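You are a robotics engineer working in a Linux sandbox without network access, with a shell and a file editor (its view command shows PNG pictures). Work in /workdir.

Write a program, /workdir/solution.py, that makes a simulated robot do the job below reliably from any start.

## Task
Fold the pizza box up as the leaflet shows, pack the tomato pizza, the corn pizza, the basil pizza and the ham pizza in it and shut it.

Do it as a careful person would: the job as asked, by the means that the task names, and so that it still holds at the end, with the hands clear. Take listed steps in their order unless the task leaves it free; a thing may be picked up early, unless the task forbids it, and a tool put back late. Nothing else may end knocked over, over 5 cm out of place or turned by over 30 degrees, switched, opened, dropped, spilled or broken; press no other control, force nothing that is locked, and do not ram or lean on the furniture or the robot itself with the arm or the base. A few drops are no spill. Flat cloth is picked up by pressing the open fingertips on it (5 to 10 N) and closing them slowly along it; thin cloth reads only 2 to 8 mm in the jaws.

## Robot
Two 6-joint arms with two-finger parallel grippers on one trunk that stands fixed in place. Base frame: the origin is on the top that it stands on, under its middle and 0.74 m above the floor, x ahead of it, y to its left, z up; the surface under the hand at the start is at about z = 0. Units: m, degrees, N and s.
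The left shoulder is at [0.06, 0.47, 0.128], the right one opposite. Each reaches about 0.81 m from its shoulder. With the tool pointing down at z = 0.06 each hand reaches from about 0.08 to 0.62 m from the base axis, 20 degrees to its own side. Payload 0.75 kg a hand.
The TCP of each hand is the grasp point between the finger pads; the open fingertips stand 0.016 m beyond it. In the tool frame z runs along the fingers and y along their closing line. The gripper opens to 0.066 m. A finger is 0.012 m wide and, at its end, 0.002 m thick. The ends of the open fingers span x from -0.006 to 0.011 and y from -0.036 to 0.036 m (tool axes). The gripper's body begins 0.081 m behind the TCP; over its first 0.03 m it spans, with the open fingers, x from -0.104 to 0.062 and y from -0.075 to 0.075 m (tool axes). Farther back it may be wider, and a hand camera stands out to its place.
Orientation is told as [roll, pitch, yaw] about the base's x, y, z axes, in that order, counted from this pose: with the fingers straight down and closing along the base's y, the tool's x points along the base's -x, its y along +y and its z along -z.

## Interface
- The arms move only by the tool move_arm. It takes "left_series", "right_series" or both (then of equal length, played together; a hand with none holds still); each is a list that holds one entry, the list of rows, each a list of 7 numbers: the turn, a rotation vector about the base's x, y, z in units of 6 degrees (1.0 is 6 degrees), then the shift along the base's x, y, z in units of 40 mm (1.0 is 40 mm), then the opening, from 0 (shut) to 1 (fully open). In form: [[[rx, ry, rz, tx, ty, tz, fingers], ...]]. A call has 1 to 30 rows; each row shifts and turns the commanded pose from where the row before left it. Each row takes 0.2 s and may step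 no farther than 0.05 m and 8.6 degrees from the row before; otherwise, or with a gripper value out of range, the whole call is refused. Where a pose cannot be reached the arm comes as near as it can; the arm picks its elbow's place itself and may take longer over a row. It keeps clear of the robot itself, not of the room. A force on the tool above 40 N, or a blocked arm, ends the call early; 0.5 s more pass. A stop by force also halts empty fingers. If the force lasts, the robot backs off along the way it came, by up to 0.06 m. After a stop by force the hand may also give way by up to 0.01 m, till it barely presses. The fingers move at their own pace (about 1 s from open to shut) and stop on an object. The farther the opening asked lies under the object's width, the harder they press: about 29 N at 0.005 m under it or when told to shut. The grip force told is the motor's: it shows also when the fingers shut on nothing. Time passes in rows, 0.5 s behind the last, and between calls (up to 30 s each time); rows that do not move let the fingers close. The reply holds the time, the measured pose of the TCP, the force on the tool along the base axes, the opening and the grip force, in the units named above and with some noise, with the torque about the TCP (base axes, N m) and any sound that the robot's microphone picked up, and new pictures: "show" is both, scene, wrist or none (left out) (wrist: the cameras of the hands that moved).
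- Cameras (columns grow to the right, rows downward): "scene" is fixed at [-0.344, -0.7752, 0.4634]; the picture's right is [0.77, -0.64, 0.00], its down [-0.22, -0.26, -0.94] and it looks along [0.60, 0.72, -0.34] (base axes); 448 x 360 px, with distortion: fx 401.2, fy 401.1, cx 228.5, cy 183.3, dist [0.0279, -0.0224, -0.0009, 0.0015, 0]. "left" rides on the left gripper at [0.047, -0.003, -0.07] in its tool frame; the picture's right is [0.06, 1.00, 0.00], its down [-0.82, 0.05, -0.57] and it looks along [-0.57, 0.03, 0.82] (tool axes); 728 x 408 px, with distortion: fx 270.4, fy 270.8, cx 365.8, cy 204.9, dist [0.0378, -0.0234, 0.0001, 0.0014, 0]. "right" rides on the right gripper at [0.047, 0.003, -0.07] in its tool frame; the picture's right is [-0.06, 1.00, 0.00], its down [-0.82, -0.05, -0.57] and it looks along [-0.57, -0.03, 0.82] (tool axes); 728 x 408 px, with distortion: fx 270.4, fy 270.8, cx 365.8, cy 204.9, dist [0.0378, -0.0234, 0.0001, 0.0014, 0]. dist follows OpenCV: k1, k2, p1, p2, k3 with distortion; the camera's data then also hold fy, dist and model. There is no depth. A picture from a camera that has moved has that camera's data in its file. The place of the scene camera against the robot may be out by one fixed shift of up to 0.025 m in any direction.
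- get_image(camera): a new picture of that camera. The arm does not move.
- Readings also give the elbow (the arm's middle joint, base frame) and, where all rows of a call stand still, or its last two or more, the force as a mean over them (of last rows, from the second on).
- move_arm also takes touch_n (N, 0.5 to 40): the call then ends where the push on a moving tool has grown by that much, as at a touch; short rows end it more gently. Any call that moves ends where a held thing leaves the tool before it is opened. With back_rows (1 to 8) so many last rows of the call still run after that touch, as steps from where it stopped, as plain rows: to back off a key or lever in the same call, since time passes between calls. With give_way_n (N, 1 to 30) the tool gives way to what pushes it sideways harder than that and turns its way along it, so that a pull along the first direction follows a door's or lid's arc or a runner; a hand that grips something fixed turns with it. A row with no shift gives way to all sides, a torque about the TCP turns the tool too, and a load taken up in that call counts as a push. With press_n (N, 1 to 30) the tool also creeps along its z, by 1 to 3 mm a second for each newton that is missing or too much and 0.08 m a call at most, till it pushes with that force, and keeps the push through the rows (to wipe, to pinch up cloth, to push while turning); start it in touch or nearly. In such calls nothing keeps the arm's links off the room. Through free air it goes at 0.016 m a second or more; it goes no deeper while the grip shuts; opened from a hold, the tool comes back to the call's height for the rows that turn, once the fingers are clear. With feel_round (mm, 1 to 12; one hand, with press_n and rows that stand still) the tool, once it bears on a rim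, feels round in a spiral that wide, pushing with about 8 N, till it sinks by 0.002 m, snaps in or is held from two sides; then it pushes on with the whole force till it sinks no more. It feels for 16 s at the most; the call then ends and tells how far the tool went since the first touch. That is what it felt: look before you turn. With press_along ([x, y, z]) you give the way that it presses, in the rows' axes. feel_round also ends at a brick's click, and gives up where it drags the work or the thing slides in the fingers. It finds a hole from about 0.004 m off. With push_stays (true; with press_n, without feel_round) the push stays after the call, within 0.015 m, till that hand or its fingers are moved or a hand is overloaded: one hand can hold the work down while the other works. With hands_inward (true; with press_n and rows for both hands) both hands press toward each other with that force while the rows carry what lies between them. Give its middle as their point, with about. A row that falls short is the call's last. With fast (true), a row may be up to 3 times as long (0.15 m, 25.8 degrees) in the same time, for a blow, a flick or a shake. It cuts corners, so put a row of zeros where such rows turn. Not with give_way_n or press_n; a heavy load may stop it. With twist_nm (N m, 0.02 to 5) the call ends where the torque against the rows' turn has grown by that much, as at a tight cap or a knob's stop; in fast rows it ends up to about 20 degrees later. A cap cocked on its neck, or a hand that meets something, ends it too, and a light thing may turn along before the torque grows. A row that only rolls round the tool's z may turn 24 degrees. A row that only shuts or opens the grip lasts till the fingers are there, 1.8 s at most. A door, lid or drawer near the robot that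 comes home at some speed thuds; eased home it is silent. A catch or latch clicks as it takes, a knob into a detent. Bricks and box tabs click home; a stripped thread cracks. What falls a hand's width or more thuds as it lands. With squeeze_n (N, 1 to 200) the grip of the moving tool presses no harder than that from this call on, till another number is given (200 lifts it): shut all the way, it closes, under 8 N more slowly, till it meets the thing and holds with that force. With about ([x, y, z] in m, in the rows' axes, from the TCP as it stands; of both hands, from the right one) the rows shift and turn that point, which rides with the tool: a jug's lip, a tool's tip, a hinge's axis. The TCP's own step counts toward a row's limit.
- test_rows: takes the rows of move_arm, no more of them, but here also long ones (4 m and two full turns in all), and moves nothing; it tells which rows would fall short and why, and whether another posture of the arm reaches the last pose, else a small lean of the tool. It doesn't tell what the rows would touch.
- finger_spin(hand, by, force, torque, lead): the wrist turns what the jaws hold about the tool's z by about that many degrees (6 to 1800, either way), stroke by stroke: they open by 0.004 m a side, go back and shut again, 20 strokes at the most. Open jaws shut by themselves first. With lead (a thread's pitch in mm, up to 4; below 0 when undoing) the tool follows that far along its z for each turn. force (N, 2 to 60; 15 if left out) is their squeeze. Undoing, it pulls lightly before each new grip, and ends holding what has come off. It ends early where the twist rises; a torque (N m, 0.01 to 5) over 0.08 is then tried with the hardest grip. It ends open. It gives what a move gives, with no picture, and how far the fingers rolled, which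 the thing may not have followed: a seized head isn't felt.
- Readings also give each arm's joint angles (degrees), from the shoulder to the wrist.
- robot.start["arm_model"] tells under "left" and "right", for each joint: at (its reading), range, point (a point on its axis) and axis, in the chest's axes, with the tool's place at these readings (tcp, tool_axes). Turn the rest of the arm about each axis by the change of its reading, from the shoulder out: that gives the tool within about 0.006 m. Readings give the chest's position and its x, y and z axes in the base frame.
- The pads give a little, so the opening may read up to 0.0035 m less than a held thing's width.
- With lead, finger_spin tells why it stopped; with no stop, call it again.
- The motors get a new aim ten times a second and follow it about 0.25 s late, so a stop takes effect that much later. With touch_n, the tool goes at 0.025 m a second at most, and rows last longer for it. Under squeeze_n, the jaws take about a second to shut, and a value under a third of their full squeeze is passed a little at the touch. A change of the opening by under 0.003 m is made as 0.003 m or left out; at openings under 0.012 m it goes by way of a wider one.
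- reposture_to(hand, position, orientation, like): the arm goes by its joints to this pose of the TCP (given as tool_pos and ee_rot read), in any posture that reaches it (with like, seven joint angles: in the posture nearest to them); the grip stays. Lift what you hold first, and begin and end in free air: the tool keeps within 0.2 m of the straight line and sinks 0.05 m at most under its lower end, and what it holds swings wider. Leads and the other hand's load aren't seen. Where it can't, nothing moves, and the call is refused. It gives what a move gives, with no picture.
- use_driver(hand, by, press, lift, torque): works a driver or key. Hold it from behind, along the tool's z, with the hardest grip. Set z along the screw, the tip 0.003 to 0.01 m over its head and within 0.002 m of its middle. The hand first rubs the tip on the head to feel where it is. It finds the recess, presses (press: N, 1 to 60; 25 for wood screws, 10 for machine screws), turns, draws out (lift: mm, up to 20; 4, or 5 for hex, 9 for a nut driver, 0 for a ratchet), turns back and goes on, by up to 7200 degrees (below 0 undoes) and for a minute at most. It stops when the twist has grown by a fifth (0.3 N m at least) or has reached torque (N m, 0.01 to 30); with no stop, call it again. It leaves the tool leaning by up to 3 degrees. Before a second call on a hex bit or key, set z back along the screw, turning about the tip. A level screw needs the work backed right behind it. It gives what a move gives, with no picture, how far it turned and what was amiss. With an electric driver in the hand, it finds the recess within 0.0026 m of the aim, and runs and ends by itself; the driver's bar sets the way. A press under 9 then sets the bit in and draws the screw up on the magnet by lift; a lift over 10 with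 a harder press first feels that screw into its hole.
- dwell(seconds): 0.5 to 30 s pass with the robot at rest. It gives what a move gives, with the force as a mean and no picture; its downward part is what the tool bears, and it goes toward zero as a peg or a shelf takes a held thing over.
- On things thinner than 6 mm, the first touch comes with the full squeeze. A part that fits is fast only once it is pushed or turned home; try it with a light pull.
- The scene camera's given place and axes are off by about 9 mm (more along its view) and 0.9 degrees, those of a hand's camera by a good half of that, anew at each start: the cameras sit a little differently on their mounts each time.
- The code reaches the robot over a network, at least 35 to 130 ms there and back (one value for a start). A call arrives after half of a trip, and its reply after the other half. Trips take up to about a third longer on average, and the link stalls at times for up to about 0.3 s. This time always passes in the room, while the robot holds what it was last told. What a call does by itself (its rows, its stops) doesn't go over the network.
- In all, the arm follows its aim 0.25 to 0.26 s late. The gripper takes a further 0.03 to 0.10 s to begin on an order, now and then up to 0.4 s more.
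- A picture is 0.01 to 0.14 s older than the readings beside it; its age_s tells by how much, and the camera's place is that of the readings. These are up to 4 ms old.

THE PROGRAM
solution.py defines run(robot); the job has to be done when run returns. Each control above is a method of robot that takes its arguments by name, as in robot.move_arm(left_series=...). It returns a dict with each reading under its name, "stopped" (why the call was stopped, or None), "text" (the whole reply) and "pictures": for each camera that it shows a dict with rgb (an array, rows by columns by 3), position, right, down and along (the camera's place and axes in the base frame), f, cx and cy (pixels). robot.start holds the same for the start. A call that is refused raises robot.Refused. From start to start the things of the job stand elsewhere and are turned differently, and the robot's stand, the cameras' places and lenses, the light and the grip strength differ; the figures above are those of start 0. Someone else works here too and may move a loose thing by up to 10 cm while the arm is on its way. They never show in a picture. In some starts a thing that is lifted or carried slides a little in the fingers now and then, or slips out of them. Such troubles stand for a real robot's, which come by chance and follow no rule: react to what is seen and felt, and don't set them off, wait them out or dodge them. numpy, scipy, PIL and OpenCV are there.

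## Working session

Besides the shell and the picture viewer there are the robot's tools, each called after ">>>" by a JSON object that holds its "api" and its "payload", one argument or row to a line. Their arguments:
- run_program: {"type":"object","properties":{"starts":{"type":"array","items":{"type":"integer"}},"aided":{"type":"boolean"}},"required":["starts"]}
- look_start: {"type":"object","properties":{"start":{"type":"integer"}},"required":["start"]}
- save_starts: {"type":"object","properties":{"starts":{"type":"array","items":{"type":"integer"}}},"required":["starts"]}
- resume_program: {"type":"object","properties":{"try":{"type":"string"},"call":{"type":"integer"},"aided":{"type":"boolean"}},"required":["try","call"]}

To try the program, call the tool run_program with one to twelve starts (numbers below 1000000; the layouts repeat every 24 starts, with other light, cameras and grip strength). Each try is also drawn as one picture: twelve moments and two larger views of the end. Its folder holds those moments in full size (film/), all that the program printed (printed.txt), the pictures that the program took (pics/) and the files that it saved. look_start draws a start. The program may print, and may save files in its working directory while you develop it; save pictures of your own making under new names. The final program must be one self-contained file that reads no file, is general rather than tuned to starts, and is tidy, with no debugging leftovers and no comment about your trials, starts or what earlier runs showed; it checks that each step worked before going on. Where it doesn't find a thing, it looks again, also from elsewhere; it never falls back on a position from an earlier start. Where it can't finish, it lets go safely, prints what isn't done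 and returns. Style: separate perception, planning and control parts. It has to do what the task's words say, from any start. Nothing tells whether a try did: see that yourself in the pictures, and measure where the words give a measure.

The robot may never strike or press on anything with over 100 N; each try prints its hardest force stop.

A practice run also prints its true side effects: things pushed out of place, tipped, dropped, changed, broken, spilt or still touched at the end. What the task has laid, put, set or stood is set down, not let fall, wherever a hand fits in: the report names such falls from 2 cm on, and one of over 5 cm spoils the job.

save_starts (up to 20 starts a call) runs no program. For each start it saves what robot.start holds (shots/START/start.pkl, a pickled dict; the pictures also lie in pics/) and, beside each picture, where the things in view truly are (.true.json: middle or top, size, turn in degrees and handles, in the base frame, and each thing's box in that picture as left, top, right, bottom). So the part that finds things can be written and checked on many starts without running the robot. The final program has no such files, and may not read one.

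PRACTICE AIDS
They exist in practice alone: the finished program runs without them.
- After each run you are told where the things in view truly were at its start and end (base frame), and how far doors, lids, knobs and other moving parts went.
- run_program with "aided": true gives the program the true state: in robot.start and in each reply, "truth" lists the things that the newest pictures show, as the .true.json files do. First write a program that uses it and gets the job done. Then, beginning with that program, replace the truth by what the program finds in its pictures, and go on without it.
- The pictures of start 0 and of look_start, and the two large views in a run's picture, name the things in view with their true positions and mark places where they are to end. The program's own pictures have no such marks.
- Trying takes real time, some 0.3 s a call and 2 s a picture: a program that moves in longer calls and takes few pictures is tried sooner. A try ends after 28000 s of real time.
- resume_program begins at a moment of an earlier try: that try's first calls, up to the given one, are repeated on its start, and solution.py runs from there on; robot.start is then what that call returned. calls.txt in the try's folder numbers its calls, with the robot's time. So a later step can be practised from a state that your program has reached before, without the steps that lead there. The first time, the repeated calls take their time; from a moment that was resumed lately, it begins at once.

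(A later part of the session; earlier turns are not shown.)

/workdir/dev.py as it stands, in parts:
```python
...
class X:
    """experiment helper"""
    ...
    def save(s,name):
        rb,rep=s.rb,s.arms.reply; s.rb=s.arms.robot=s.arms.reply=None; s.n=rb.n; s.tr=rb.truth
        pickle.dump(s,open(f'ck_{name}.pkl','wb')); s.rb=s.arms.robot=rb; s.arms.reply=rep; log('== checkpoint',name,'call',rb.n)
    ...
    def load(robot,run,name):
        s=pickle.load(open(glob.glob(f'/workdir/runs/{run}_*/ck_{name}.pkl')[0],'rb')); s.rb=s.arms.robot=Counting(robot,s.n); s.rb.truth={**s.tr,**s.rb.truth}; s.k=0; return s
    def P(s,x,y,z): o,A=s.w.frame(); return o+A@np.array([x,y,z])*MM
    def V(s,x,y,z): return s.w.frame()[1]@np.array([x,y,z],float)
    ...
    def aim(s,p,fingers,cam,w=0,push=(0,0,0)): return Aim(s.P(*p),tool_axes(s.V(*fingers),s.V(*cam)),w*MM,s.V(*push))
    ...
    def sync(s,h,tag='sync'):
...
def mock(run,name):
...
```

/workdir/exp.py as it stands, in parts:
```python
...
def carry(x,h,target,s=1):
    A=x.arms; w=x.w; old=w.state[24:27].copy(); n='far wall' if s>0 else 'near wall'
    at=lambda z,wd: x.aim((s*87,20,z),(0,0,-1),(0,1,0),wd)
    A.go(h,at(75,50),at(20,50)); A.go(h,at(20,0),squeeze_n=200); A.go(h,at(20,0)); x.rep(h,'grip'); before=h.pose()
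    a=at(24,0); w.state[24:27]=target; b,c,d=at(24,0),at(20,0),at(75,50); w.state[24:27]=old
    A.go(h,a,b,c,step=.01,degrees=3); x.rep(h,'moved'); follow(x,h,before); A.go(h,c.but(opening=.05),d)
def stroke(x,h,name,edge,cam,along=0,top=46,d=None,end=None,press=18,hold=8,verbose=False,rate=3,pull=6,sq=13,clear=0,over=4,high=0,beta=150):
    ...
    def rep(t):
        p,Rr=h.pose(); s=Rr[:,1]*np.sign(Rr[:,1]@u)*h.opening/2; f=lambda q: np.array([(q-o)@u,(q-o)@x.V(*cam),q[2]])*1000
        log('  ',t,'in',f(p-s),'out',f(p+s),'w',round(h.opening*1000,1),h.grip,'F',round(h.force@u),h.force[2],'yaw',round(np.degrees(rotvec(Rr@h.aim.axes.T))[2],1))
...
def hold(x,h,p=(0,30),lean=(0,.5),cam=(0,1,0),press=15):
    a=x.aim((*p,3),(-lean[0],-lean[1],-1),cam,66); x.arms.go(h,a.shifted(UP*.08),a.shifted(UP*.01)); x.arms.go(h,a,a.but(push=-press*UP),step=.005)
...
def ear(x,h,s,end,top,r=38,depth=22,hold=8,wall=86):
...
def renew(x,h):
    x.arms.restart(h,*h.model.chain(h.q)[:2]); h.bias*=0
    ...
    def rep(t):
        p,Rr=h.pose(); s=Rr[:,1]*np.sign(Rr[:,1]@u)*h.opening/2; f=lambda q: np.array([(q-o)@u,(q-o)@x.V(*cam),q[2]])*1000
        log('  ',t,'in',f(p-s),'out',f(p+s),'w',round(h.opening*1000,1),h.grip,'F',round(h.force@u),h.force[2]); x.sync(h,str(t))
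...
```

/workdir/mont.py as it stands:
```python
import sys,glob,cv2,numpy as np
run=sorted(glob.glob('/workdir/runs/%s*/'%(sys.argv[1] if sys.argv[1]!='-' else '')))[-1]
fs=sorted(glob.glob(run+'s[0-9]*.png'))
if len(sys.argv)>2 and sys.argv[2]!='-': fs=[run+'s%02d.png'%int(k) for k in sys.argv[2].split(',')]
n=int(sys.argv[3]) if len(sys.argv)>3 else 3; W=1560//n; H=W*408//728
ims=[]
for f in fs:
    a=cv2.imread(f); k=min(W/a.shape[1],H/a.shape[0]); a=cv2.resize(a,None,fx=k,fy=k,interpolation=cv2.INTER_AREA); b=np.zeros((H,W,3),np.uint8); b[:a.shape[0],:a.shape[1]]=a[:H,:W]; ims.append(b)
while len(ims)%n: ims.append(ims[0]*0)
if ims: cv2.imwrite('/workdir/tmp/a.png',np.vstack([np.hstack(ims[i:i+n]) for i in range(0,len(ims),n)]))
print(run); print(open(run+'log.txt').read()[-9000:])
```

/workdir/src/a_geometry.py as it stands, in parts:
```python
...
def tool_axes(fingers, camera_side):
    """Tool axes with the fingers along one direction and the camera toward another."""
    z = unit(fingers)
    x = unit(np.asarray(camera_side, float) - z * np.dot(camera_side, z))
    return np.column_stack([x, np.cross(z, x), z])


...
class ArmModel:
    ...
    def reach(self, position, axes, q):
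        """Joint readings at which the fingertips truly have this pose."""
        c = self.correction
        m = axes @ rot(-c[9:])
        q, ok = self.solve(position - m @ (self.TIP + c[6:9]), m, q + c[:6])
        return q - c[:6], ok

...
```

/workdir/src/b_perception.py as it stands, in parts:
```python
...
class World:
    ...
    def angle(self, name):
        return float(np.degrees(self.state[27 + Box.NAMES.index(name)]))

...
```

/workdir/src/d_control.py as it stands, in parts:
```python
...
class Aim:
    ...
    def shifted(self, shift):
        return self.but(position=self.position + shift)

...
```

```bash
cd /workdir; python3 mont.py - -
```

```text
/workdir/runs/050_start0/
press L tip [-60.5 -84.5  55.5] err [-2.5  1.   0.5] [0.1 0.1 0.2] w 2.3 0.1 force [ 1.9 -0.3 14.7]
   sync 0 press {'near front ear': 90, 'inner wall': 120, 'front wall': 90, 'wall top': 59} box [6.  0.1 0.5] 0.0 tilt 0
== checkpoint press call 334
open F tip [ 47.7 -85.7  12.5] err [3.7 1.3 3.5] [ 1.  -0.2  0. ] w 16.0 0.2 force [ 0.  -1.5  0.1]
   sync 1 open {'near front ear': 90, 'inner wall': 109, 'front wall': 90, 'wall top': 62} box [0.  0.  0.5] -1.0 tilt 0
2 F tip [ 48.3 -93.9   7.6] err [ 4.3 -3.9 -1.4] [-0.5 -0.2  0.1] w 16.3 0.9 force [1.7 4.8 0.8]
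   sync 2 2 {'near front ear': 90, 'front wall': 90, 'inner wall': 112, 'wall top': 68} box [ 2.1 -1.9  0.5] -1.0 tilt 0
4 F tip [ 47.6 -96.2   7.6] err [ 3.6 -6.2 -1.4] [-1.1 -0.1  0.2] w 16.3 1.2 force [1.1 6.1 0.6]
   sync 3 4 {'near front ear': 90, 'front wall': 90, 'inner wall': 112, 'wall top': 68} box [ 3.2 -3.8  0.5] -2.0 tilt 0
6 F tip [ 47.  -97.9   7.8] err [ 3.  -7.9 -1.2] [-1.8 -0.2  0.5] w 16.7 1.6 force [ 0.3  8.6 -1. ]
   sync 4 6 {'near front ear': 90, 'front wall': 90, 'inner wall': 111, 'wall top': 69} box [ 4.4 -4.6  0.5] -4.0 tilt 0
8 F tip [  47.5 -101.9    7.8] err [  3.5 -11.9  -1.2] [-2.5 -0.2  0.2] w 16.7 2.3 force [-0.4  7.1  0.1]
   sync 5 8 {'near front ear': 90, 'front wall': 90, 'inner wall': 110, 'wall top': 70} box [ 7.3 -8.   0.5] -5.0 tilt 0
10 F tip [  47.  -103.3    7.3] err [  3.  -13.3  -1.7] [-3.3 -0.2  0.9] w 16.7 2.9 force [-0.7  8.4  0.4]
   sync 6 10 {'near front ear': 90, 'front wall': 90, 'inner wall': 108, 'wall top': 72} box [ 8.2 -8.3  0.5] -6.0 tilt 0
12 F tip [  46.1 -110.3    5.9] err [  2.1 -20.3  -3.1] [-4.5 -0.2  0.2] w 16.0 0.5 force [-1.4  3.4  3.1]
   sync 7 12 {'front wall': 90, 'inner wall': 114, 'wall top': 66} box [  2.4 -18.3   0.5] -3.0 tilt 0
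20 L tip [-68.  -71.6  26. ] err [-10.   13.9 -26. ] [4.  3.  0.8] w 3.0 0.0 force [-1.3  2.4  1.4]
   sync 8 press {'front wall': 90, 'inner wall': 114, 'wall top': 65} box [-0.9 -0.4  0.5] 0.0 tilt 0
28 L tip [-66.7 -69.9  23.9] err [ -8.7  15.6 -28.1] [4.1 3.5 1. ] w 2.3 0.1 force [ 4.2 -3.5  6.4]
   sync 9 press {'front wall': 90, 'inner wall': 115, 'wall top': 64} box [0.  0.  0.5] 0.0 tilt 0
```

```bash
cd /workdir; cat > solution.py <<'E'
import sys; sys.path.insert(0,'/workdir')
from exp import *
def run(robot):
    x=X.load(robot,'050','press'); A=x.arms; F,L=x.F,x.L; h=L
    ONLY[:]=['front wall','wall top','inner wall']
    at=lambda z,f=0: x.aim((-58,-85.5,z),(.15,-.2,-1),(0,1,0),3,(0,0,-f))
    A.go(h,at(54,20)); x.rep(h,'press'); x.sync(h,'press')
    a=F.aim
    for k in range(3):
        A.go(F,a.but(opening=.013),a.but(opening=.013),squeeze_n=3); x.rep(F,'open'); x.sync(h,'open'); x.rep(L)
        if x.w.angle('wall top')>80: break
        A.go(F,a.but(opening=0),a.but(opening=0),squeeze_n=3); x.rep(F,'shut'); x.sync(h,'shut'); x.rep(L)
    A.go(F,a.but(opening=.02),a.but(opening=.02)); x.sync(h,'open')
    for f in (24,30):
        A.go(h,at(52,f)); x.rep(h,f); x.sync(h,'press')
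    A.go(h,at(56,0),at(80)); x.sync(h,'off'); x.rb.dwell(seconds=5); x.sync(h,'off')
E
```

```text
(no output)
```

>>> {"api": "resume_program", "payload": {
  "try": "050_start0",
  "call": 334,
  "aided": true
}}

```text
start 0: the program ran to its end; ended at 642 s after 24 calls; force stops 0; side effects: pizza box front is still touched; pizza box inner is still touched; picture: runs/051_start0/film.png
truly, at the start (base frame, m): pizza box middle [0.188, 0.071, 0.002], turned 29.0 degrees; tomato pizza middle [0.112, -0.203, 0.021], turned -85.0 degrees; pizza box inside top [0.187, 0.072, 0.003], turned 29.0 degrees; corn pizza middle [0.115, -0.297, 0.021], turned -2.0 degrees; basil pizza middle [0.219, -0.292, 0.021], turned 94.0 degrees; ham pizza middle [0.215, -0.198, 0.021], turned 179.0 degrees; pizza box right lid wing middle [0.164, 0.322, 0.002], turned to 0.0 degrees (shut 90.0, open 0.0); wooden serving board middle [0.165, -0.247, 0.006], turned -88.0 degrees; pizza box right back ear middle [0.229, 0.227, 0.002], turned to 0.0 degrees (shut 90.0, open 0.0); leaflet middle [0.462, 0.102, 0.133], turned -88.0 degrees
truly, at the end (base frame, m): pizza box middle [0.214, 0.08, 0.002], turned -2.0 degrees; tomato pizza middle [0.112, -0.203, 0.021], turned -85.0 degrees; pizza box inside top [0.214, 0.082, 0.003], turned -2.0 degrees; corn pizza middle [0.115, -0.297, 0.021], turned -2.0 degrees; basil pizza middle [0.219, -0.292, 0.021], turned 94.0 degrees; ham pizza middle [0.215, -0.198, 0.021], turned 179.0 degrees; pizza box inner wall middle [0.211, 0.001, 0.033], turned to 109.3 degrees (shut 90.0, open 0.0); pizza box front wall middle [0.211, -0.012, 0.027], turned to 88.8 degrees (shut 90.0, open 0.0); pizza box wall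 top middle [0.211, -0.01, 0.054], turned to 52.2 degrees (shut 90.0, open 0.0); pizza box left front ear middle [0.153, -0.006, 0.027], turned to 89.5 degrees (shut 90.0, open 0.0); pizza box right side middle [0.3, 0.077, 0.027], turned to 90.8 degrees (shut 90.0, open 0.0); pizza box left side middle [0.127, 0.083, 0.027], turned to 89.9 degrees (shut 90.0, open 0.0); pizza box right back ear middle [0.318, 0.189, 0.027], turned to -30.6 degrees (shut 90.0, open 0.0); pizza box back wall middle [0.218, 0.197, 0.002], turned to -0.0 degrees (shut 90.0, open 0.0); pizza box left back ear middle [0.118, 0.196, 0.026], turned to -29.3 degrees (shut 90.0, open 0.0); leaflet middle [0.467, 0.101, 0.133], turned -89.0 degrees
truly, parts that move: pizza box right lid wing turns from 90 (shut) to 0 (open) degrees: 0 at the start, 0 to 0 on the way, 0 at the end; pizza box right back ear turns from 90 (shut) to 0 (open) degrees: 0 at the start, -30.7 to 0 on the way, -30.6 at the end; pizza box right front ear turns from 90 (shut) to 0 (open) degrees: 90.1 at the start, 90 to 90.1 on the way, 90 at the end; pizza box inner wall turns from 90 (shut) to 0 (open) degrees: 125.4 at the start, 106.8 to 125.4 on the way, 109.3 at the end; pizza box front wall turns from 90 (shut) to 0 (open) degrees: 90.6 at the start, 88.8 to 90.6 on the way, 88.8 at the end; pizza box wall top turns from 90 (shut) to 0 (open) degrees: 47.2 at the start, 47.2 to 70.3 on the way, 52.2 at the end; pizza box back wall turns from 90 (shut) to 0 (open) degrees: 0.2 at the start, -0.3 to 0.2 on the way, -0 at the end; pizza box right side turns from 90 (shut) to 0 (open) degrees: 90.6 at the start, 90.6 to 90.8 on the way, 90.8 at the end
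```

```bash
cd /workdir; python3 mont.py - -
```

```text
/workdir/runs/051_start0/
press L tip [-66.3 -84.5  55.1] err [-8.3  1.   1.1] [0.1 1.  0.2] w 2.7 0.1 force [-0.9 -1.  24.3]
   sync 0 press {'inner wall': 119, 'front wall': 90, 'wall top': 60} box [0.  0.  0.5] 0.0 tilt 0
open F tip [ 47.9 -87.6  18.9] err [3.9 0.5 6.9] [ 0.9 -0.3  0.1] w 12.5 0.9 force [-0.7  0.1 -1.1]
   sync 1 open {'inner wall': 108, 'front wall': 90, 'wall top': 69} box [0.  0.  0.5] 0.0 tilt 0
 L tip [-66.1 -83.7  54.2] err [-8.1  1.8  0.2] [0.3 1.  0.1] w 2.7 0.1 force [-1.4 -0.8 23. ]
shut F tip [ 48.  -87.4  19. ] err [4.  0.7 7. ] [ 0.9 -0.3  0.1] w 10.6 3.1 force [-0.5 -1.8 -0.3]
   sync 2 shut {'inner wall': 108, 'front wall': 90, 'wall top': 69} box [ 0.  -1.   0.5] -1.0 tilt 0
 L tip [-64.7 -83.9  54.2] err [-8.2  1.6  0.2] [0.3 1.  0.1] w 2.7 0.1 force [-1.  -1.2 24.3]
open F tip [ 49.5 -85.6  19.1] err [4.  0.7 7.1] [ 0.9 -0.3  0.1] w 13.7 0.0 force [ 0.3 -0.1  0.3]
   sync 3 open {'inner wall': 108, 'front wall': 90, 'wall top': 69} box [0.  0.  0.5] 0.0 tilt 0
 L tip [-64.6 -83.8  54.2] err [-8.1  1.7  0.2] [0.3 1.  0.1] w 2.7 0.0 force [-1.4 -1.3 24.2]
shut F tip [ 49.5 -85.6  19.1] err [4.  0.7 7.1] [ 0.9 -0.3  0. ] w 10.6 4.0 force [-0.1 -0.5  0.4]
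   sync 4 shut {'inner wall': 108, 'front wall': 90, 'wall top': 69} box [0.  0.  0.5] 0.0 tilt 0
 L tip [-64.6 -83.8  54.2] err [-8.1  1.7  0.2] [0.3 1.  0.1] w 2.7 0.1 force [-1.6 -1.  24.1]
open F tip [ 49.4 -85.5  19.1] err [3.9 0.8 7.1] [ 0.9 -0.3  0. ] w 13.7 0.1 force [-0.   0.9 -0.7]
   sync 5 open {'inner wall': 108, 'front wall': 90, 'wall top': 69} box [0.  0.  0.5] 0.0 tilt 0
 L tip [-64.6 -83.8  54.2] err [-8.1  1.7  0.2] [0.3 1.  0.1] w 2.7 0.0 force [-1.2 -1.  24. ]
shut F tip [ 49.5 -85.5  19.1] err [4.1 0.8 7.1] [ 0.9 -0.3  0. ] w 10.6 4.2 force [ 0.  -0.6 -0.3]
   sync 6 shut {'inner wall': 108, 'front wall': 90, 'wall top': 69} box [0.  0.  0.5] 0.0 tilt 0
 L tip [-64.6 -83.8  54.2] err [-8.1  1.7  0.2] [0.3 1.  0.1] w 2.7 0.0 force [-1.2 -0.  23. ]
   sync 7 open {'inner wall': 108, 'front wall': 90, 'wall top': 69} box [-0.   1.   0.5] 0.0 tilt 0
24 L tip [-64.6 -85.4  54. ] err [-6.6  0.1  2. ] [0.  1.2 0.9] w 2.3 0.0 force [ 0.8 -2.3 30.6]
   sync 8 press {'inner wall': 107, 'front wall': 90, 'wall top': 70} box [ 0.  -1.   0.5] 0.0 tilt 0
30 L tip [-64.7 -84.2  54. ] err [-6.7  1.3  2. ] [0.  1.5 0.7] w 2.3 0.1 force [ 1.2 -0.8 34.4]
   sync 9 press {'inner wall': 107, 'front wall': 90, 'wall top': 70} box [-0.   1.   0.5] 0.0 tilt 0
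   sync 10 off {'inner wall': 109, 'front wall': 89, 'wall top': 53} box [ 1.1 -4.   0.5] 0.0 tilt 0
   sync 11 off {'inner wall': 109, 'front wall': 89, 'wall top': 52} box [0.  0.  0.5] 0.0 tilt 0
```

```bash
cd /workdir; cat > solution.py <<'E'
import sys; sys.path.insert(0,'/workdir')
from exp import *
def run(robot):
    x=X.load(robot,'050','press'); A=x.arms; F,L=x.F,x.L; h=L
    ONLY[:]=['front wall','wall top','inner wall']
    at=lambda z,f=0: x.aim((-60,-85.5,z),(.15,-.2,-1),(0,1,0),3,(0,0,-f))
    ft=lambda y,f=0,w=16: x.aim((47,y-w/2,9),(0,0,-1),(-1,0,0),w,(0,-f,0))
    A.go(F,F.aim.but(opening=.016),squeeze_n=200); A.go(F,ft(-79)); x.rep(F,'open'); x.sync(h,'open')
    A.go(F,*[ft(-82,2)]*3); x.rep(F,'push'); x.sync(h,'push')
    for f in (18,24,28):
        A.go(h,*[at(53,f)]*2); x.rep(h,f); x.rep(F); x.sync(h,'press')
    for y in (-82,-80,-78,-74):
        A.go(F,*[ft(y)]*3); x.rep(F,y); x.sync(h,'back')
    x.rb.dwell(seconds=8); x.sync(h,'wait'); x.rep(L)
    A.go(h,at(56,0),at(80)); x.sync(h,'off'); x.rb.dwell(seconds=5); x.sync(h,'off')
E
```

```text
(no output)
```

>>> {"api": "resume_program", "payload": {
  "try": "050_start0",
  "call": 334,
  "aided": true
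}}

```text
start 0: the program ran to its end; ended at 651 s after 25 calls; force stops 0; side effects: pizza box front is still touched; picture: runs/052_start0/film.png
truly, at the start (base frame, m): pizza box middle [0.188, 0.071, 0.002], turned 29.0 degrees; tomato pizza middle [0.112, -0.203, 0.021], turned -85.0 degrees; pizza box inside top [0.187, 0.072, 0.003], turned 29.0 degrees; corn pizza middle [0.115, -0.297, 0.021], turned -2.0 degrees; basil pizza middle [0.219, -0.292, 0.021], turned 94.0 degrees; ham pizza middle [0.215, -0.198, 0.021], turned 179.0 degrees; pizza box right lid wing middle [0.164, 0.322, 0.002], turned to 0.0 degrees (shut 90.0, open 0.0); wooden serving board middle [0.165, -0.247, 0.006], turned -88.0 degrees; pizza box right back ear middle [0.229, 0.227, 0.002], turned to 0.0 degrees (shut 90.0, open 0.0); leaflet middle [0.462, 0.102, 0.133], turned -88.0 degrees
truly, at the end (base frame, m): pizza box middle [0.216, 0.082, 0.002], turned -4.0 degrees; tomato pizza middle [0.112, -0.203, 0.021], turned -85.0 degrees; pizza box inside top [0.216, 0.084, 0.003], turned -4.0 degrees; corn pizza middle [0.115, -0.297, 0.021], turned -2.0 degrees; basil pizza middle [0.219, -0.292, 0.021], turned 94.0 degrees; ham pizza middle [0.215, -0.198, 0.021], turned 179.0 degrees; pizza box inner wall middle [0.211, -0.003, 0.027], turned to 86.7 degrees (shut 90.0, open 0.0); pizza box front wall middle [0.21, -0.01, 0.027], turned to 89.4 degrees (shut 90.0, open 0.0); pizza box wall top middle [0.21, -0.006, 0.051], turned to 92.4 degrees (shut 90.0, open 0.0); pizza box left front ear middle [0.153, -0.002, 0.027], turned to 89.6 degrees (shut 90.0, open 0.0); pizza box right side middle [0.302, 0.076, 0.027], turned to 90.8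 degrees (shut 90.0, open 0.0); pizza box left side middle [0.13, 0.088, 0.027], turned to 89.9 degrees (shut 90.0, open 0.0); pizza box right back ear middle [0.324, 0.187, 0.027], turned to -30.6 degrees (shut 90.0, open 0.0); pizza box back wall middle [0.224, 0.198, 0.002], turned to 0.0 degrees (shut 90.0, open 0.0); pizza box left back ear middle [0.124, 0.201, 0.026], turned to -29.3 degrees (shut 90.0, open 0.0); leaflet middle [0.467, 0.101, 0.133], turned -89.0 degrees
truly, parts that move: pizza box right lid wing turns from 90 (shut) to 0 (open) degrees: 0 at the start, 0 to 0 on the way, 0 at the end; pizza box right back ear turns from 90 (shut) to 0 (open) degrees: 0 at the start, -30.6 to 0 on the way, -30.6 at the end; pizza box left front ear turns from 90 (shut) to 0 (open) degrees: 90 at the start, 89.6 to 90 on the way, 89.6 at the end; pizza box inner wall turns from 90 (shut) to 0 (open) degrees: 120.1 at the start, 86.6 to 120.1 on the way, 86.7 at the end; pizza box front wall turns from 90 (shut) to 0 (open) degrees: 90.5 at the start, 89.4 to 90.5 on the way, 89.4 at the end; pizza box wall top turns from 90 (shut) to 0 (open) degrees: 59.3 at the start, 59.3 to 93.9 on the way, 92.4 at the end; pizza box right side turns from 90 (shut) to 0 (open) degrees: 90.8 at the start, 90.8 to 90.8 on the way, 90.8 at the end; pizza box left side turns from 90 (shut) to 0 (open) degrees: 89.9 at the start, 89.9 to 89.9 on the way, 89.9 at the end
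```

```bash
cd /workdir; python3 mont.py - -
```

```text
/workdir/runs/052_start0/
open F tip [ 48.5 -85.3  11.9] err [1.5 1.7 2.9] [ 0.8 -0.1  0. ] w 16.0 0.6 force [-1.4 -1.6  0.9]
   sync 0 open {'inner wall': 109, 'front wall': 90, 'wall top': 62} box [0.  0.  0.5] -1.0 tilt 0
push F tip [ 49.8 -93.6   6.4] err [ 2.8 -3.6 -2.6] [-0.7 -0.   0.3] w 16.3 1.1 force [ 0.7  5.8 -0.2]
   sync 1 push {'front wall': 90, 'inner wall': 112, 'wall top': 68} box [ 2.1 -1.9  0.5] -1.0 tilt 0
  [call 340] heard: click, click
18 L tip [-65.4 -84.3  53.3] err [-5.4  1.2  0.3] [0.3 1.  0.3] w 2.7 0.1 force [-0.5 -1.3 24. ]
 F tip [ 49.4 -92.6   5.8] err [ 2.9 -5.4 -3.2] [-0.8 -0.  -0. ] w 16.0 0.3 force [ 1.6  4.4 -1.4]
   sync 2 press {'front wall': 90, 'inner wall': 100, 'wall top': 81} box [ 1.1 -0.9  0.5] -1.0 tilt 0
24 L tip [-65.  -84.3  53.2] err [-5.   1.2  0.2] [0.2 1.2 1.1] w 2.3 0.0 force [-0.5 -2.4 26.9]
 F tip [ 50.  -90.9   6. ] err [ 3.1 -5.4 -3. ] [-0.8 -0.  -0. ] w 16.0 0.2 force [ 2.   3.3 -1.6]
   sync 3 press {'front wall': 90, 'inner wall': 99, 'wall top': 81} box [ 0.1 -1.   0.5] 0.0 tilt 0
28 L tip [-65.1 -83.2  53.1] err [-5.1  2.3  0.1] [0.2 1.3 0.7] w 2.3 0.2 force [ 0.2 -1.9 26.5]
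 F tip [ 49.9 -90.    6.1] err [ 3.1 -5.5 -2.9] [-0.8 -0.  -0. ] w 16.3 0.8 force [ 0.9  3.6 -1.6]
   sync 4 press {'front wall': 90, 'inner wall': 98, 'wall top': 82} box [0.  0.  0.5] 0.0 tilt 0
-82 F tip [ 49.1 -90.5   6.9] err [ 2.1 -0.5 -2.1] [ 0. -0. -0.] w 16.3 0.5 force [ 0.8  4.8 -1.3]
   sync 5 back {'front wall': 90, 'inner wall': 97, 'wall top': 84} box [1.  0.1 0.5] 0.0 tilt 0
-80 F tip [ 48.9 -89.8   9. ] err [ 1.9 -1.8  0. ] [ 0.1  0.1 -0. ] w 16.0 0.1 force [-0.8 -3.7  0.1]
   sync 6 back {'front wall': 90, 'inner wall': 95, 'wall top': 85} box [0.  0.  0.5] 0.0 tilt 0
-78 F tip [ 49.6 -87.7  10.7] err [ 2.6 -1.7  1.7] [ 0.2 -0.  -0.1] w 16.0 0.1 force [-1.3 -3.2  0.3]
   sync 7 back {'front wall': 90, 'inner wall': 93, 'wall top': 87} box [0.  0.  0.5] 0.0 tilt 0
-74 F tip [ 50.5 -84.   10.7] err [ 3.5 -2.   1.7] [ 0.1  0.1 -0.6] w 16.3 0.2 force [-0.5 -4.7  0.6]
   sync 8 back {'inner wall': 91, 'front wall': 90, 'wall top': 89} box [0.  0.  0.5] 0.0 tilt 0
   sync 9 wait {'inner wall': 87, 'front wall': 90, 'wall top': 94} box [-1.1  0.9  0.5] 0.0 tilt 0
 L tip [-65.1 -83.7  52. ] err [-5.2  2.8 -1. ] [0.3 1.4 0.7] w 2.3 0.1 force [ 0.7 -1.  24.7]
   sync 10 off {'inner wall': 87, 'front wall': 89, 'wall top': 92} box [0.  0.  0.5] 0.0 tilt 0
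   sync 11 off {'inner wall': 87, 'front wall': 89, 'wall top': 92} box [-0.1  1.   0.5] 0.0 tilt 0
```

```bash
cd /workdir; ls runs/052_start0/film; python3 -c "
import cv2
a=cv2.imread('runs/052_start0/film.png'); print(a.shape); h=a.shape[0]; cv2.imwrite('tmp/a.png',a[int(h*.55):])"; cat tmp/lay.py; python3 tmp/lay.py
```

```text
00_622s.png
01_622s.png
02_622s.png
03_622s.png
04_622s.png
05_622s.png
06_651s.png
07_651s.png
08_651s.png
09_651s.png
10_651s.png
11_651s.png
(1000, 1280, 3)
import json,glob,numpy as np
for s in range(24):
    T={}
    for f in glob.glob(f'shots/{s}/**/*.true.json',recursive=True):
        d=json.load(open(f)); d=d if isinstance(d,list) else d.get('things',d)
        for t in d: T[t['name']]=t
    b=T.get('pizza box'); w=T.get('wooden serving board'); l=T.get('leaflet')
    m=1 if b is None or abs(b['yaw'])<90 else -1
    o=f"{s:2d} {'A' if m>0 else 'B'}"
    if b: o+=f" box {b['centre'][0]:.3f} {b['centre'][1]*m:.3f} {(b['yaw'] if m>0 else -((b['yaw'])%360-180)):5.0f}"
    if w:
        a=np.radians(w['yaw']); R=np.array([[np.cos(a),-np.sin(a)],[np.sin(a),np.cos(a)]]); c=np.array([[1,1],[1,-1],[-1,1],[-1,-1]])*np.array(w['size'][:2])/2@R.T+w['centre'][:2]
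        c[:,1]*=m; k=np.argsort(-c[:,1])[:2]; o+=f" board {w['centre'][0]:.3f} {w['centre'][1]*m:.3f} top corners {c[k].round(3).tolist()}"
    if l: o+=f" leaf {l['centre'][0]:.3f} {l['centre'][1]*m:.3f} yaw {l['yaw']:.0f} {l['size']}"
    print(o)
 0 A box 0.188 0.071    29 board 0.165 -0.247 top corners [[0.262, -0.154], [0.062, -0.161]] leaf 0.462 0.102 yaw -88 [0.42, 0.193, 0.265]
 1 B box 0.183 0.065    11 board 0.048 -0.250 top corners [[-0.045, -0.153], [0.154, -0.167]]
 2 B box 0.205 0.076    -6 board 0.067 -0.224 top corners [[0.019, -0.098], [0.197, -0.189]]
 3 A box 0.203 0.104    10 board 0.194 -0.215 top corners [[0.291, -0.122], [0.091, -0.129]] leaf 0.474 0.061 yaw -84 [0.42, 0.193, 0.265]
 4 A box 0.194 0.102    -3 board 0.171 -0.239 top corners [[0.259, -0.137], [0.061, -0.162]]
 5 A box 0.181 0.065    -3 leaf 0.444 0.071 yaw -86 [0.42, 0.193, 0.265]
 6 B box 0.182 0.094    29 board 0.086 -0.242 top corners [[0.056, -0.111], [0.22, -0.226]]
 7 A box 0.174 0.129     6 board 0.195 -0.245 top corners [[0.276, -0.138], [0.08, -0.176]] leaf 0.466 0.115 yaw -80 [0.42, 0.193, 0.265]
 8 B box 0.188 0.023    -4
 9 A box 0.211 0.094     5 board 0.176 -0.247 top corners [[0.083, -0.15], [0.282, -0.164]] leaf 0.453 0.115 yaw -86 [0.42, 0.193, 0.265]
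10 B box 0.209 0.129    16 board 0.219 -0.240 top corners [[0.28, -0.12], [0.093, -0.192]]
11 B box 0.158 0.061    -0 board 0.164 -0.257 top corners [[0.072, -0.159], [0.271, -0.176]]
12 B box 0.195 0.087    20 board 0.147 -0.264 top corners [[0.234, -0.161], [0.035, -0.189]]
13 B box 0.181 0.107    -6 board 0.136 -0.246 top corners [[0.069, -0.13], [0.259, -0.191]]
14 A box 0.166 0.123    -1 board 0.129 -0.243 top corners [[0.041, -0.141], [0.239, -0.166]] leaf 0.489 0.089 yaw -89 [0.42, 0.193, 0.265]
15 A box 0.210 0.125     0 board 0.206 -0.231 top corners [[0.287, -0.124], [0.091, -0.162]] leaf 0.472 0.074 yaw -88 [0.42, 0.193, 0.265]
16 A box 0.173 0.124   -19 board 0.132 -0.238 top corners [[0.205, -0.125], [0.012, -0.177]] leaf 0.445 0.125 yaw -102 [0.42, 0.193, 0.265]
17 A box 0.158 0.129    -9 board 0.214 -0.243 top corners [[0.269, -0.12], [0.086, -0.201]] leaf 0.436 0.240 yaw -92 [0.42, 0.193, 0.265]
18 A box 0.179 0.073     9 board 0.088 -0.259 top corners [[0.138, -0.134], [-0.041, -0.222]] leaf 0.485 0.183 yaw -87 [0.42, 0.193, 0.265]
19 B box 0.186 0.108    -3
20 B box 0.255 0.041    -8
21 B box 0.191 0.072    -9
22 B box 0.197 0.107     3 board 0.170 -0.235 top corners [[0.075, -0.14], [0.275, -0.15]]
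23 B box 0.160 0.071    -1 board 0.124 -0.255 top corners [[0.082, -0.127], [0.256, -0.227]]
```

View /workdir/tmp/a.png

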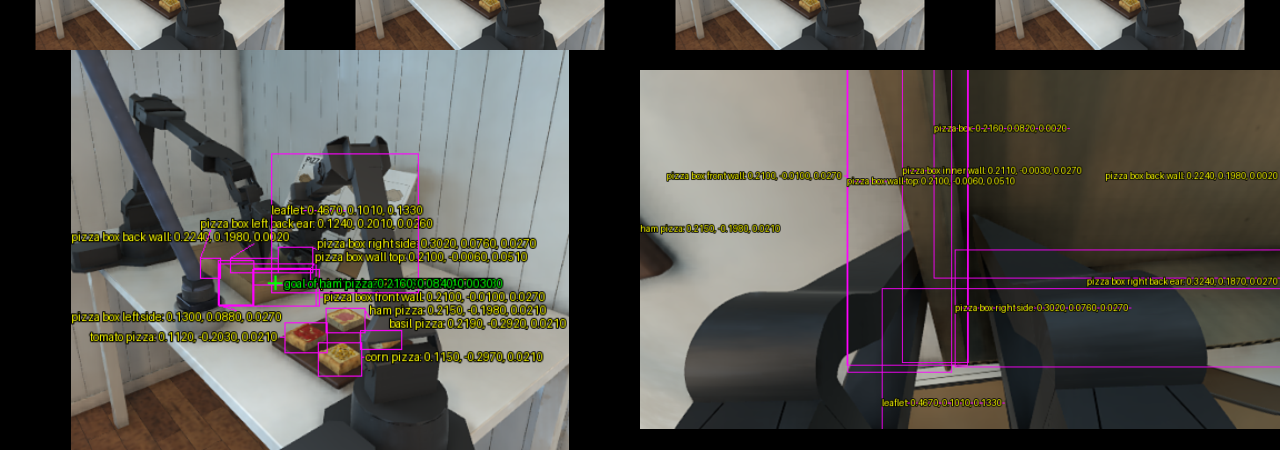

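```bash
cd /workdir; cat > tmp/m.py <<'E'
import sys; sys.path.insert(0,'/workdir')
from exp import *
x=mock('050','press'); L=x.L
print(np.degrees(L.model.limits).T, L.model.points*1000)
def best(h,a):
    sols=[]
    d=a.position-h.model.shoulder; az=np.arctan2(d[1],d[0])
    for q4 in (-1.5,0,1.5):
      for q6 in (-2.6,-1,1,2.6):
        q,ok=h.model.reach(a.position,a.axes,np.array([az,0,1.5,q4,1.2,q6]))
        if ok and q[4]>0: sols.append(q)
    return np.degrees(min(sols,key=lambda q:abs(q[3]))).round() if sols else None
for place in ((.2,.02,0),(.2,0,0),(.21,.02,-10)):
  x.w.state[24:27]=[place[0],place[1],np.radians(90+place[2])]; print(place)
  for name,al in (('lid flap',0),('lid flap',50),('near wing',0),('far wing',0)):
    _,mid,out,_=Box.PANELS[name]; u=x.V(*out,0)
    for sg in (1,-1):
      cam=np.cross(u,UP)*sg; r=[]
      for roll,d in ((0,-10),(30,10),(46,20)):
        t=np.radians(roll); p=x.P(*mid,10)-u*d*MM+x.V(al,0,0)*MM
        r.append(best(L,Aim(p,tool_axes(u*np.sin(t)-UP*np.cos(t),cam),0)))
      print(' ',name,al,cam.round(),*r)
E
python3 tmp/m.py
```

```text
[[-175. -104.    2. -175. -105. -175.]
 [ 175.   70.  178.  175.  126.  175.]] [[ 60.2 469.9  80. ]
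 [ 60.2 469.9 128. ]
 [103.8 469.8 430.8]
 [301.5 469.3 461. ]
 [400.3 469.1 476.1]
 [398.2 469.3 371.4]]
(0.2, 0.02, 0)
  lid flap 0 [ 1. -0.  0.] [  43.  -18.  151.   -1.   47. -137.] [  62.    5.  133.  -15.   70. -110.] [  67.   18.  123.  -18.   83. -105.]
  lid flap 0 [-1.  0. -0.] [ 41. -16. 149.   0.  47.  40.] [ 60.   6. 132. -15.  70.  68.] [ 65.  19. 122. -18.  83.  74.]
  lid flap 50 [ 1. -0.  0.] [  34.  -10.  144.   -1.   46. -146.] [  54.    9.  127.  -19.   70. -116.] [  59.   21.  118.  -23.   84. -110.]
  lid flap 50 [-1.  0. -0.] [ 33.  -8. 142.   0.  47.  32.] [ 52.  10. 126. -19.  70.  62.] [ 58.  22. 116. -23.  84.  68.]
  near wing 0 [ 0.  1. -0.] [ 78.  -8. 142.  -0.  47. -13.] [ 52.   5. 133.  25.  65. -55.] [ 44.  17. 126.  30.  77. -65.]
  near wing 0 [-0. -1.  0.] [ 77. -11. 144.  -0.  46. 167.] [ 51.   4. 135.  26.  64. 124.] [ 43.  16. 128.  30.  76. 114.]
  far wing 0 [-0. -1.  0.] [ 43.   6. 125.   0.  50. 132.] [  64.   -2.  143.  -51.   36. -166.] [  78.    3.  148.  -76.   47. -130.]
  far wing 0 [ 0.  1. -0.] [ 44.   7. 123.  -1.  51. -46.] [ 65.  -0. 141. -49.  38.  14.] [ 78.   5. 146. -73.  48.  49.]
(0.2, 0, 0)
  lid flap 0 [ 1. -0.  0.] [  47.  -15.  148.   -1.   47. -133.] [  64.    8.  129.  -14.   71. -109.] [  68.   21.  119.  -17.   85. -105.]
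  lid flap 0 [-1.  0. -0.] [ 45. -13. 147.   0.  47.  44.] [ 62.   9. 128. -14.  72.  69.] [ 66.  21. 118. -17.  86.  74.]
  lid flap 50 [ 1. -0.  0.] [  38.   -8.  142.   -1.   47. -142.] [  56.   12.  124.  -18.   72. -115.] [  61.   24.  114.  -21.   86. -110.]
  lid flap 50 [-1.  0. -0.] [ 37.  -6. 140.   0.  47.  36.] [ 54.  13. 122. -18.  72.  63.] [ 59.  24. 112. -22.  86.  69.]
  near wing 0 [ 0.  1. -0.] [ 79.  -5. 138.  -0.  48. -12.] [ 54.   8. 130.  26.  65. -53.] [ 47.  18. 123.  32.  78. -63.]
  near wing 0 [-0. -1.  0.] [ 78.  -7. 141.  -0.  46. 168.] [ 53.   6. 132.  26.  64. 126.] [ 45.  17. 125.  32.  77. 116.]
  far wing 0 [-0. -1.  0.] [ 45.   8. 122.   0.  51. 134.] [  66.    1.  139.  -50.   38. -165.] [  79.    6.  144.  -73.   48. -131.]
  far wing 0 [ 0.  1. -0.] [ 47.   9. 120.  -1.  52. -44.] [ 67.   3. 137. -48.  39.  14.] [ 79.   7. 142. -71.  49.  47.]
(0.21, 0.02, -10)
  lid flap 0 [ 1. -0.  0.] [  33.   -7.  141.   -1.   47. -158.] [  55.    9.  128.  -23.   68. -122.] [  62.   20.  119.  -28.   81. -115.]
  lid flap 0 [-1.  0. -0.] [ 32.  -5. 139.  -0.  48.  21.] [ 54.  10. 126. -23.  68.  56.] [ 60.  21. 118. -28.  82.  64.]
  lid flap 50 [ 1. -0.  0.] [  29.    1.  131.   -1.   48. -162.] [  49.   14.  119.  -25.   69. -128.] [  56.   25.  111.  -31.   82. -120.]
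  lid flap 50 [-1.  0. -0.] [ 28.   3. 129.  -0.  49.  17.] [ 48.  16. 117. -25.  70.  51.] [ 55.  26. 109. -31.  83.  59.]
  near wing 0 [ 0.  1. -0.] [ 65.  -8. 141.  -1.  47. -35.] [ 46.  11. 125.  18.  71. -64.] [ 41.  23. 115.  21.  85. -70.]
  near wing 0 [-0. -1.  0.] [ 64.  -9. 143.  -0.  46. 143.] [ 45.  10. 126.  18.  71. 114.] [ 40.  22. 116.  21.  85. 109.]
  far wing 0 [-0. -1.  0.] [ 40.  13. 114.   0.  53. 119.] None [  64.    4.  147.  -95.   36. -132.]
  far wing 0 [ 0.  1. -0.] [ 41.  14. 112.  -1.  54. -59.] [ 56.   3. 136. -50.  29.  -3.] [ 66.   5. 145. -91.  37.  46.]
```

```bash
cd /workdir; cat > solution.py <<'E'
import sys; sys.path.insert(0,'/workdir')
from exp import *
def run(robot):
    x=X.load(robot,'050','press'); A=x.arms; F,L=x.F,x.L; h=L
    at=lambda z,f=0: x.aim((-60,-85.5,z),(.15,-.2,-1),(0,1,0),3,(0,0,-f))
    ft=lambda y,f=0,w=16,z=9: x.aim((47,y-w/2,z),(0,0,-1),(-1,0,0),w,(0,-f,0))
    A.go(F,F.aim.but(opening=.016),squeeze_n=200); A.go(F,ft(-79)); A.go(F,*[ft(-82,2)]*3); A.go(h,*[at(52,22)]*3); x.rb.dwell(seconds=2)
    A.go(F,ft(-78,0,24),ft(-73,0,30)); x.rb.dwell(seconds=6); x.sync(h,'seated'); A.go(h,at(56,0),at(80),at(110).shifted(x.V(0,.1,0))); A.go(F,ft(-73,0,30,120))
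    renew(x,F); renew(x,L); A.go(F,F.home); x.sync(L); carry(x,L,[.2,.02,np.pi/2],-1); x.sync(L); x.save('rolled')
    ONLY[:]=['back','near wall','far wall','wing','lid']
    hold(x,F,(0,-30),(0,-.5),(0,-1,0))
    for s in (1,-1): ear(x,L,s,'back',152,wall=91,r=38,depth=18); x.sync(L)
    x.save('backears')
    for n,s in (('near wing',-1),('far wing',1)):
        e=(n,(s*123.7,230))
        for k in range(3): stroke(x,L,n,e,(0,1,0)); x.sync(L,n)
        stroke(x,L,n,e,(0,1,0),d=36,top=40,beta=164); x.sync(L,n)
    x.save('wings')
    for k in range(3): stroke(x,L,'lid flap',('lid flap',(0,356.5)),(-1,0,0)); x.sync(L,'flap')
    x.save('flap')
E
python3 - <<'E'
import sys; sys.path.insert(0,'/workdir')
from exp import *
x=mock('050','press'); L=x.L; F=x.F; x.w.state[24:27]=[.2,.02,np.pi/2]; x.rep=lambda *a:0
hold(x,F,(0,-30),(0,-.5),(0,-1,0))
for s in (1,-1): ear(x,L,s,'back',152,wall=91,r=38,depth=18)
q=np.array(x.qs['left']); print(q.min(0),q.max(0))
E
```

```text
  at ear left [ 62.1  23.3  93.1  -1.   63.5 123.6]
  at ear left [  79.5   15.9  104.8    0.5   59.6 -163.7]
[  54.5   -0.2   93.1   -6.5   56.1 -163.7] [ 82.9  23.3 119.3   1.1  72.9 123.6]
```

>>> {"api": "resume_program", "payload": {
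  "try": "050_start0",
  "call": 334,
  "aided": true
}}

```text
start 0: the program crashed; ended at 659 s after 21 calls; force stops 1, the hardest at 42 N; side effects: none; picture: runs/053_start0/film.png
truly, at the start (base frame, m): pizza box middle [0.188, 0.071, 0.002], turned 29.0 degrees; tomato pizza middle [0.112, -0.203, 0.021], turned -85.0 degrees; pizza box inside top [0.187, 0.072, 0.003], turned 29.0 degrees; corn pizza middle [0.115, -0.297, 0.021], turned -2.0 degrees; basil pizza middle [0.219, -0.292, 0.021], turned 94.0 degrees; ham pizza middle [0.215, -0.198, 0.021], turned 179.0 degrees; pizza box right lid wing middle [0.164, 0.322, 0.002], turned to 0.0 degrees (shut 90.0, open 0.0); wooden serving board middle [0.165, -0.247, 0.006], turned -88.0 degrees; pizza box right back ear middle [0.229, 0.227, 0.002], turned to 0.0 degrees (shut 90.0, open 0.0); leaflet middle [0.462, 0.102, 0.133], turned -88.0 degrees
truly, at the end (base frame, m): pizza box middle [0.196, 0.02, 0.002], turned 0.0 degrees; tomato pizza middle [0.112, -0.203, 0.021], turned -85.0 degrees; pizza box inside top [0.196, 0.022, 0.003], turned 0.0 degrees; corn pizza middle [0.115, -0.297, 0.021], turned -2.0 degrees; basil pizza middle [0.219, -0.292, 0.021], turned 94.0 degrees; ham pizza middle [0.215, -0.198, 0.021], turned 179.0 degrees; pizza box left side middle [0.11, 0.021, 0.027], turned to 89.9 degrees (shut 90.0, open 0.0); pizza box wall top middle [0.196, -0.068, 0.052], turned to 83.9 degrees (shut 90.0, open 0.0); pizza box left back ear middle [0.097, 0.134, 0.027], turned to -29.3 degrees (shut 90.0, open 0.0); pizza box inner wall middle [0.196, -0.064, 0.028], turned to 95.2 degrees (shut 90.0, open 0.0); pizza box front wall middle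 [0.196, -0.071, 0.027], turned to 89.5 degrees (shut 90.0, open 0.0); pizza box left front ear middle [0.138, -0.068, 0.027], turned to 89.6 degrees (shut 90.0, open 0.0); pizza box right side middle [0.282, 0.02, 0.027], turned to 90.8 degrees (shut 90.0, open 0.0); pizza box back wall middle [0.197, 0.137, 0.002], turned to -0.2 degrees (shut 90.0, open 0.0); pizza box right back ear middle [0.297, 0.132, 0.027], turned to -30.6 degrees (shut 90.0, open 0.0); pizza box left lid wing middle [0.096, 0.253, 0.002], turned to 0.1 degrees (shut 90.0, open 0.0)
truly, parts that move: pizza box right lid wing turns from 90 (shut) to 0 (open) degrees: 0 at the start, 0 to 0 on the way, 0 at the end; pizza box right back ear turns from 90 (shut) to 0 (open) degrees: 0 at the start, -30.6 to 0 on the way, -30.6 at the end; pizza box left front ear turns from 90 (shut) to 0 (open) degrees: 90 at the start, 89.6 to 90 on the way, 89.6 at the end; pizza box inner wall turns from 90 (shut) to 0 (open) degrees: 120.1 at the start, 95.2 to 120.1 on the way, 95.2 at the end; pizza box front wall turns from 90 (shut) to 0 (open) degrees: 90.5 at the start, 89.5 to 90.5 on the way, 89.5 at the end; pizza box wall top turns from 90 (shut) to 0 (open) degrees: 59.3 at the start, 59.3 to 85.2 on the way, 83.9 at the end; pizza box right side turns from 90 (shut) to 0 (open) degrees: 90.8 at the start, 90.8 to 90.8 on the way, 90.8 at the end; pizza box left side turns from 90 (shut) to 0 (open) degrees: 89.9 at the start, 89.9 to 89.9 on the way, 89.9 at the end
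Traceback (most recent call last):
  File "solution.py", line 11, in run
    hold(x,F,(0,-30),(0,-.5),(0,-1,0))
    ~~~~^^^^^^^^^^^^^^^^^^^^^^^^^^^^^^
  File "/workdir/exp.py", line 46, in hold
    a=x.aim((*p,3),(-lean[0],-lean[1],-1),cam,66); x.arms.go(h,a.shifted(UP*.08),a.shifted(UP*.01)); x.arms.go(h,a,a.but(push=-press*UP),step=.005)
                                                   ~~~~~~~~~^^^^^^^^^^^^^^^^^^^^^^^^^^^^^^^^^^^^^^^
  File "/workdir/src/d_control.py", line 152, in go
    self.move({hand: list(aims)}, **options)
    ~~~~~~~~~^^^^^^^^^^^^^^^^^^^^^^^^^^^^^^^
  File "/workdir/src/d_control.py", line 148, in move
    raise Unfinished(stopped)
dev.Unfinished: stopped in row 11 (right hand): the force on the tool passed its limit at 42 N (the readings are from after the stop) (hand on the other arm); the commanded pose is now the measured one
```

```bash
cd /workdir; python3 mont.py - - 5 | cut -c1-210
```

```text
/workdir/runs/053_start0/
  [call 338] heard: click, click
   sync 0 seated {'near front ear': 90, 'inner wall': 95, 'front wall': 90, 'wall top': 85, 'far wall': 91, 'near wall': 90, 'far back ear': -31, 'near back ear': -29} box [ 2.  -2.   0.5] -2.0 tilt 0
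   sync 1 sync {'near wall': 90, 'near back ear': -29, 'wall top': 84, 'inner wall': 95, 'front wall': 90, 'far wall': 91, 'far back ear': -31} box [0.  0.  0.5] 0.0 tilt 0
grip L tip [-90.5  21.6  15.8] err [-3.5  1.6 -4.2] [ 0.   0.1 -0.3] w 1.9 29.3 force [-0.5 -0.8  4.4]
moved L tip [-101.2  -45.    18.3] err [-1.6  2.3 -1.7] [ 0.2  0.  -0.1] w 1.9 29.2 force [0.9 1.2 0.6]
   sync 2 sync {'near wall': 90, 'near back ear': -29, 'near front ear': 90, 'wall top': 84, 'inner wall': 95, 'front wall': 90, 'far wall': 91, 'far back ear': -31} box [-6.1 -1.2  0.5] -0.3 tilt 0
== checkpoint rolled call 354
  [call 355] stops so far: 1, the hardest at 42 N | stopped in row 11 (right hand): the force on the tool passed its limit at 42 N (the readings are from after the stop) (hand on the other arm); the commanded p
```

```bash
cd /workdir; cat > solution.py <<'E'
import sys; sys.path.insert(0,'/workdir')
from exp import *
def run(robot):
    x=X.load(robot,'053','rolled'); A=x.arms; F,L=x.F,x.L; h=L
    A.go(L,x.aim((0,200,130),(0,0,-1),(0,1,0),66))
    ONLY[:]=['back','near wall','far wall','wing','lid']
    hold(x,F,(0,-30),(0,-.5),(0,-1,0))
    for s in (1,-1): ear(x,L,s,'back',152,wall=91,r=38,depth=18); x.sync(L)
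    x.save('backears')
    for n,s in (('near wing',-1),('far wing',1)):
        e=(n,(s*123.7,230))
        for k in range(3): stroke(x,L,n,e,(0,1,0)); x.sync(L,n)
        stroke(x,L,n,e,(0,1,0),d=36,top=40,beta=164); x.sync(L,n)
    x.save('wings')
    for k in range(3): stroke(x,L,'lid flap',('lid flap',(0,356.5)),(-1,0,0)); x.sync(L,'flap')
    x.save('flap')
E
```

```text
(no output)
```

>>> {"api": "resume_program", "payload": {
  "try": "053_start0",
  "call": 354,
  "aided": true
}}

```text
start 0: the program crashed; ended at 763 s after 45 calls; force stops 1, the hardest at 47 N; side effects: pizza box is still touched; pizza box lid is still touched; picture: runs/054_start0/film.png
truly, at the start (base frame, m): pizza box middle [0.188, 0.071, 0.002], turned 29.0 degrees; tomato pizza middle [0.112, -0.203, 0.021], turned -85.0 degrees; pizza box inside top [0.187, 0.072, 0.003], turned 29.0 degrees; corn pizza middle [0.115, -0.297, 0.021], turned -2.0 degrees; basil pizza middle [0.219, -0.292, 0.021], turned 94.0 degrees; ham pizza middle [0.215, -0.198, 0.021], turned 179.0 degrees; pizza box right lid wing middle [0.164, 0.322, 0.002], turned to 0.0 degrees (shut 90.0, open 0.0); wooden serving board middle [0.165, -0.247, 0.006], turned -88.0 degrees; pizza box right back ear middle [0.229, 0.227, 0.002], turned to 0.0 degrees (shut 90.0, open 0.0); leaflet middle [0.462, 0.102, 0.133], turned -88.0 degrees
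truly, at the end (base frame, m): pizza box middle [0.196, 0.019, 0.002], turned -1.0 degrees; tomato pizza middle [0.112, -0.203, 0.021], turned -85.0 degrees; corn pizza middle [0.115, -0.297, 0.021], turned -2.0 degrees; basil pizza middle [0.219, -0.292, 0.021], turned 94.0 degrees; ham pizza middle [0.215, -0.198, 0.021], turned 179.0 degrees; pizza box left lid wing middle [0.101, 0.251, 0.014], turned to 37.9 degrees (shut 90.0, open 0.0); pizza box inner wall middle [0.196, -0.066, 0.028], turned to 95.7 degrees (shut 90.0, open 0.0); pizza box front wall middle [0.196, -0.073, 0.027], turned to 89.5 degrees (shut 90.0, open 0.0); pizza box wall top middle [0.196, -0.07, 0.052], turned to 83.4 degrees (shut 90.0, open 0.0); pizza box left front ear middle [0.138, -0.069, 0.027], turned to 89.6 degrees (shut 90.0, open 0.0); pizza box lid middle [0.198, 0.247, 0.002], turned to 0.0 degrees (shut 90.0, open 0.0); pizza box left side middle [0.109, 0.019, 0.027], turned to 88.9 degrees (shut 90.0, open 0.0); pizza box right side middle [0.283, 0.018, 0.027], turned to 90.2 degrees (shut 90.0, open 0.0); pizza box left back ear middle [0.138, 0.108, 0.027], turned to 88.6 degrees (shut 90.0, open 0.0); pizza box back wall middle [0.197, 0.135, 0.002], turned to -0.0 degrees (shut 90.0, open 0.0); pizza box lid flap middle [0.199, 0.354, 0.002], turned to 0.3 degrees (shut 90.0, open 0.0)
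truly, parts that move: pizza box right lid wing turns from 90 (shut) to 0 (open) degrees: 0 at the start, 0 to 0.3 on the way, 0.3 at the end; pizza box right back ear turns from 90 (shut) to 0 (open) degrees: 0 at the start, -30.6 to 148.6 on the way, 87.7 at the end; pizza box left front ear turns from 90 (shut) to 0 (open) degrees: 90 at the start, 89.6 to 90 on the way, 89.6 at the end; pizza box inner wall turns from 90 (shut) to 0 (open) degrees: 120.1 at the start, 95.2 to 120.1 on the way, 95.7 at the end; pizza box front wall turns from 90 (shut) to 0 (open) degrees: 90.5 at the start, 89.5 to 90.5 on the way, 89.5 at the end; pizza box wall top turns from 90 (shut) to 0 (open) degrees: 59.3 at the start, 59.3 to 85.2 on the way, 83.4 at the end; pizza box right side turns from 90 (shut) to 0 (open) degrees: 90.8 at the start, 90.2 to 90.8 on the way, 90.2 at the end; pizza box left side turns from 90 (shut) to 0 (open) degrees: 89.9 at the start, 88.8 to 89.9 on the way, 88.9 at the end
Traceback (most recent call last):
  File "solution.py", line 12, in run
    for k in range(3): stroke(x,L,n,e,(0,1,0)); x.sync(L,n)
                       ~~~~~~^^^^^^^^^^^^^^^^^
  File "/workdir/exp.py", line 44, in stroke
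    a=at(top,66,press=0); w=h.opening*1000; h.aim=h.aim.but(opening=(w+3.5)*MM); A.go(h,at(top,w+3.5,press=2),*[at(top,v,press=2) for v in np.arange(w+8,66,6)],at(top,66,press=0),a.shifted(UP*.03+u*.004),a.shifted(UP*(.07+high*MM)))
                                                                                 ~~~~^^^^^^^^^^^^^^^^^^^^^^^^^^^^^^^^^^^^^^^^^^^^^^^^^^^^^^^^^^^^^^^^^^^^^^^^^^^^^^^^^^^^^^^^^^^^^^^^^^^^^^^^^^^^^^^^^^^^^^^^^^^^^^^^^^^^^^^^^^^^^^^^^^^
  File "/workdir/src/d_control.py", line 152, in go
    self.move({hand: list(aims)}, **options)
    ~~~~~~~~~^^^^^^^^^^^^^^^^^^^^^^^^^^^^^^^
  File "/workdir/src/d_control.py", line 148, in move
    raise Unfinished(stopped)
dev.Unfinished: stopped in row 2 (left hand): the force on the tool passed its limit at 47 N (the readings are from after the stop); the commanded pose is now the measured one
```

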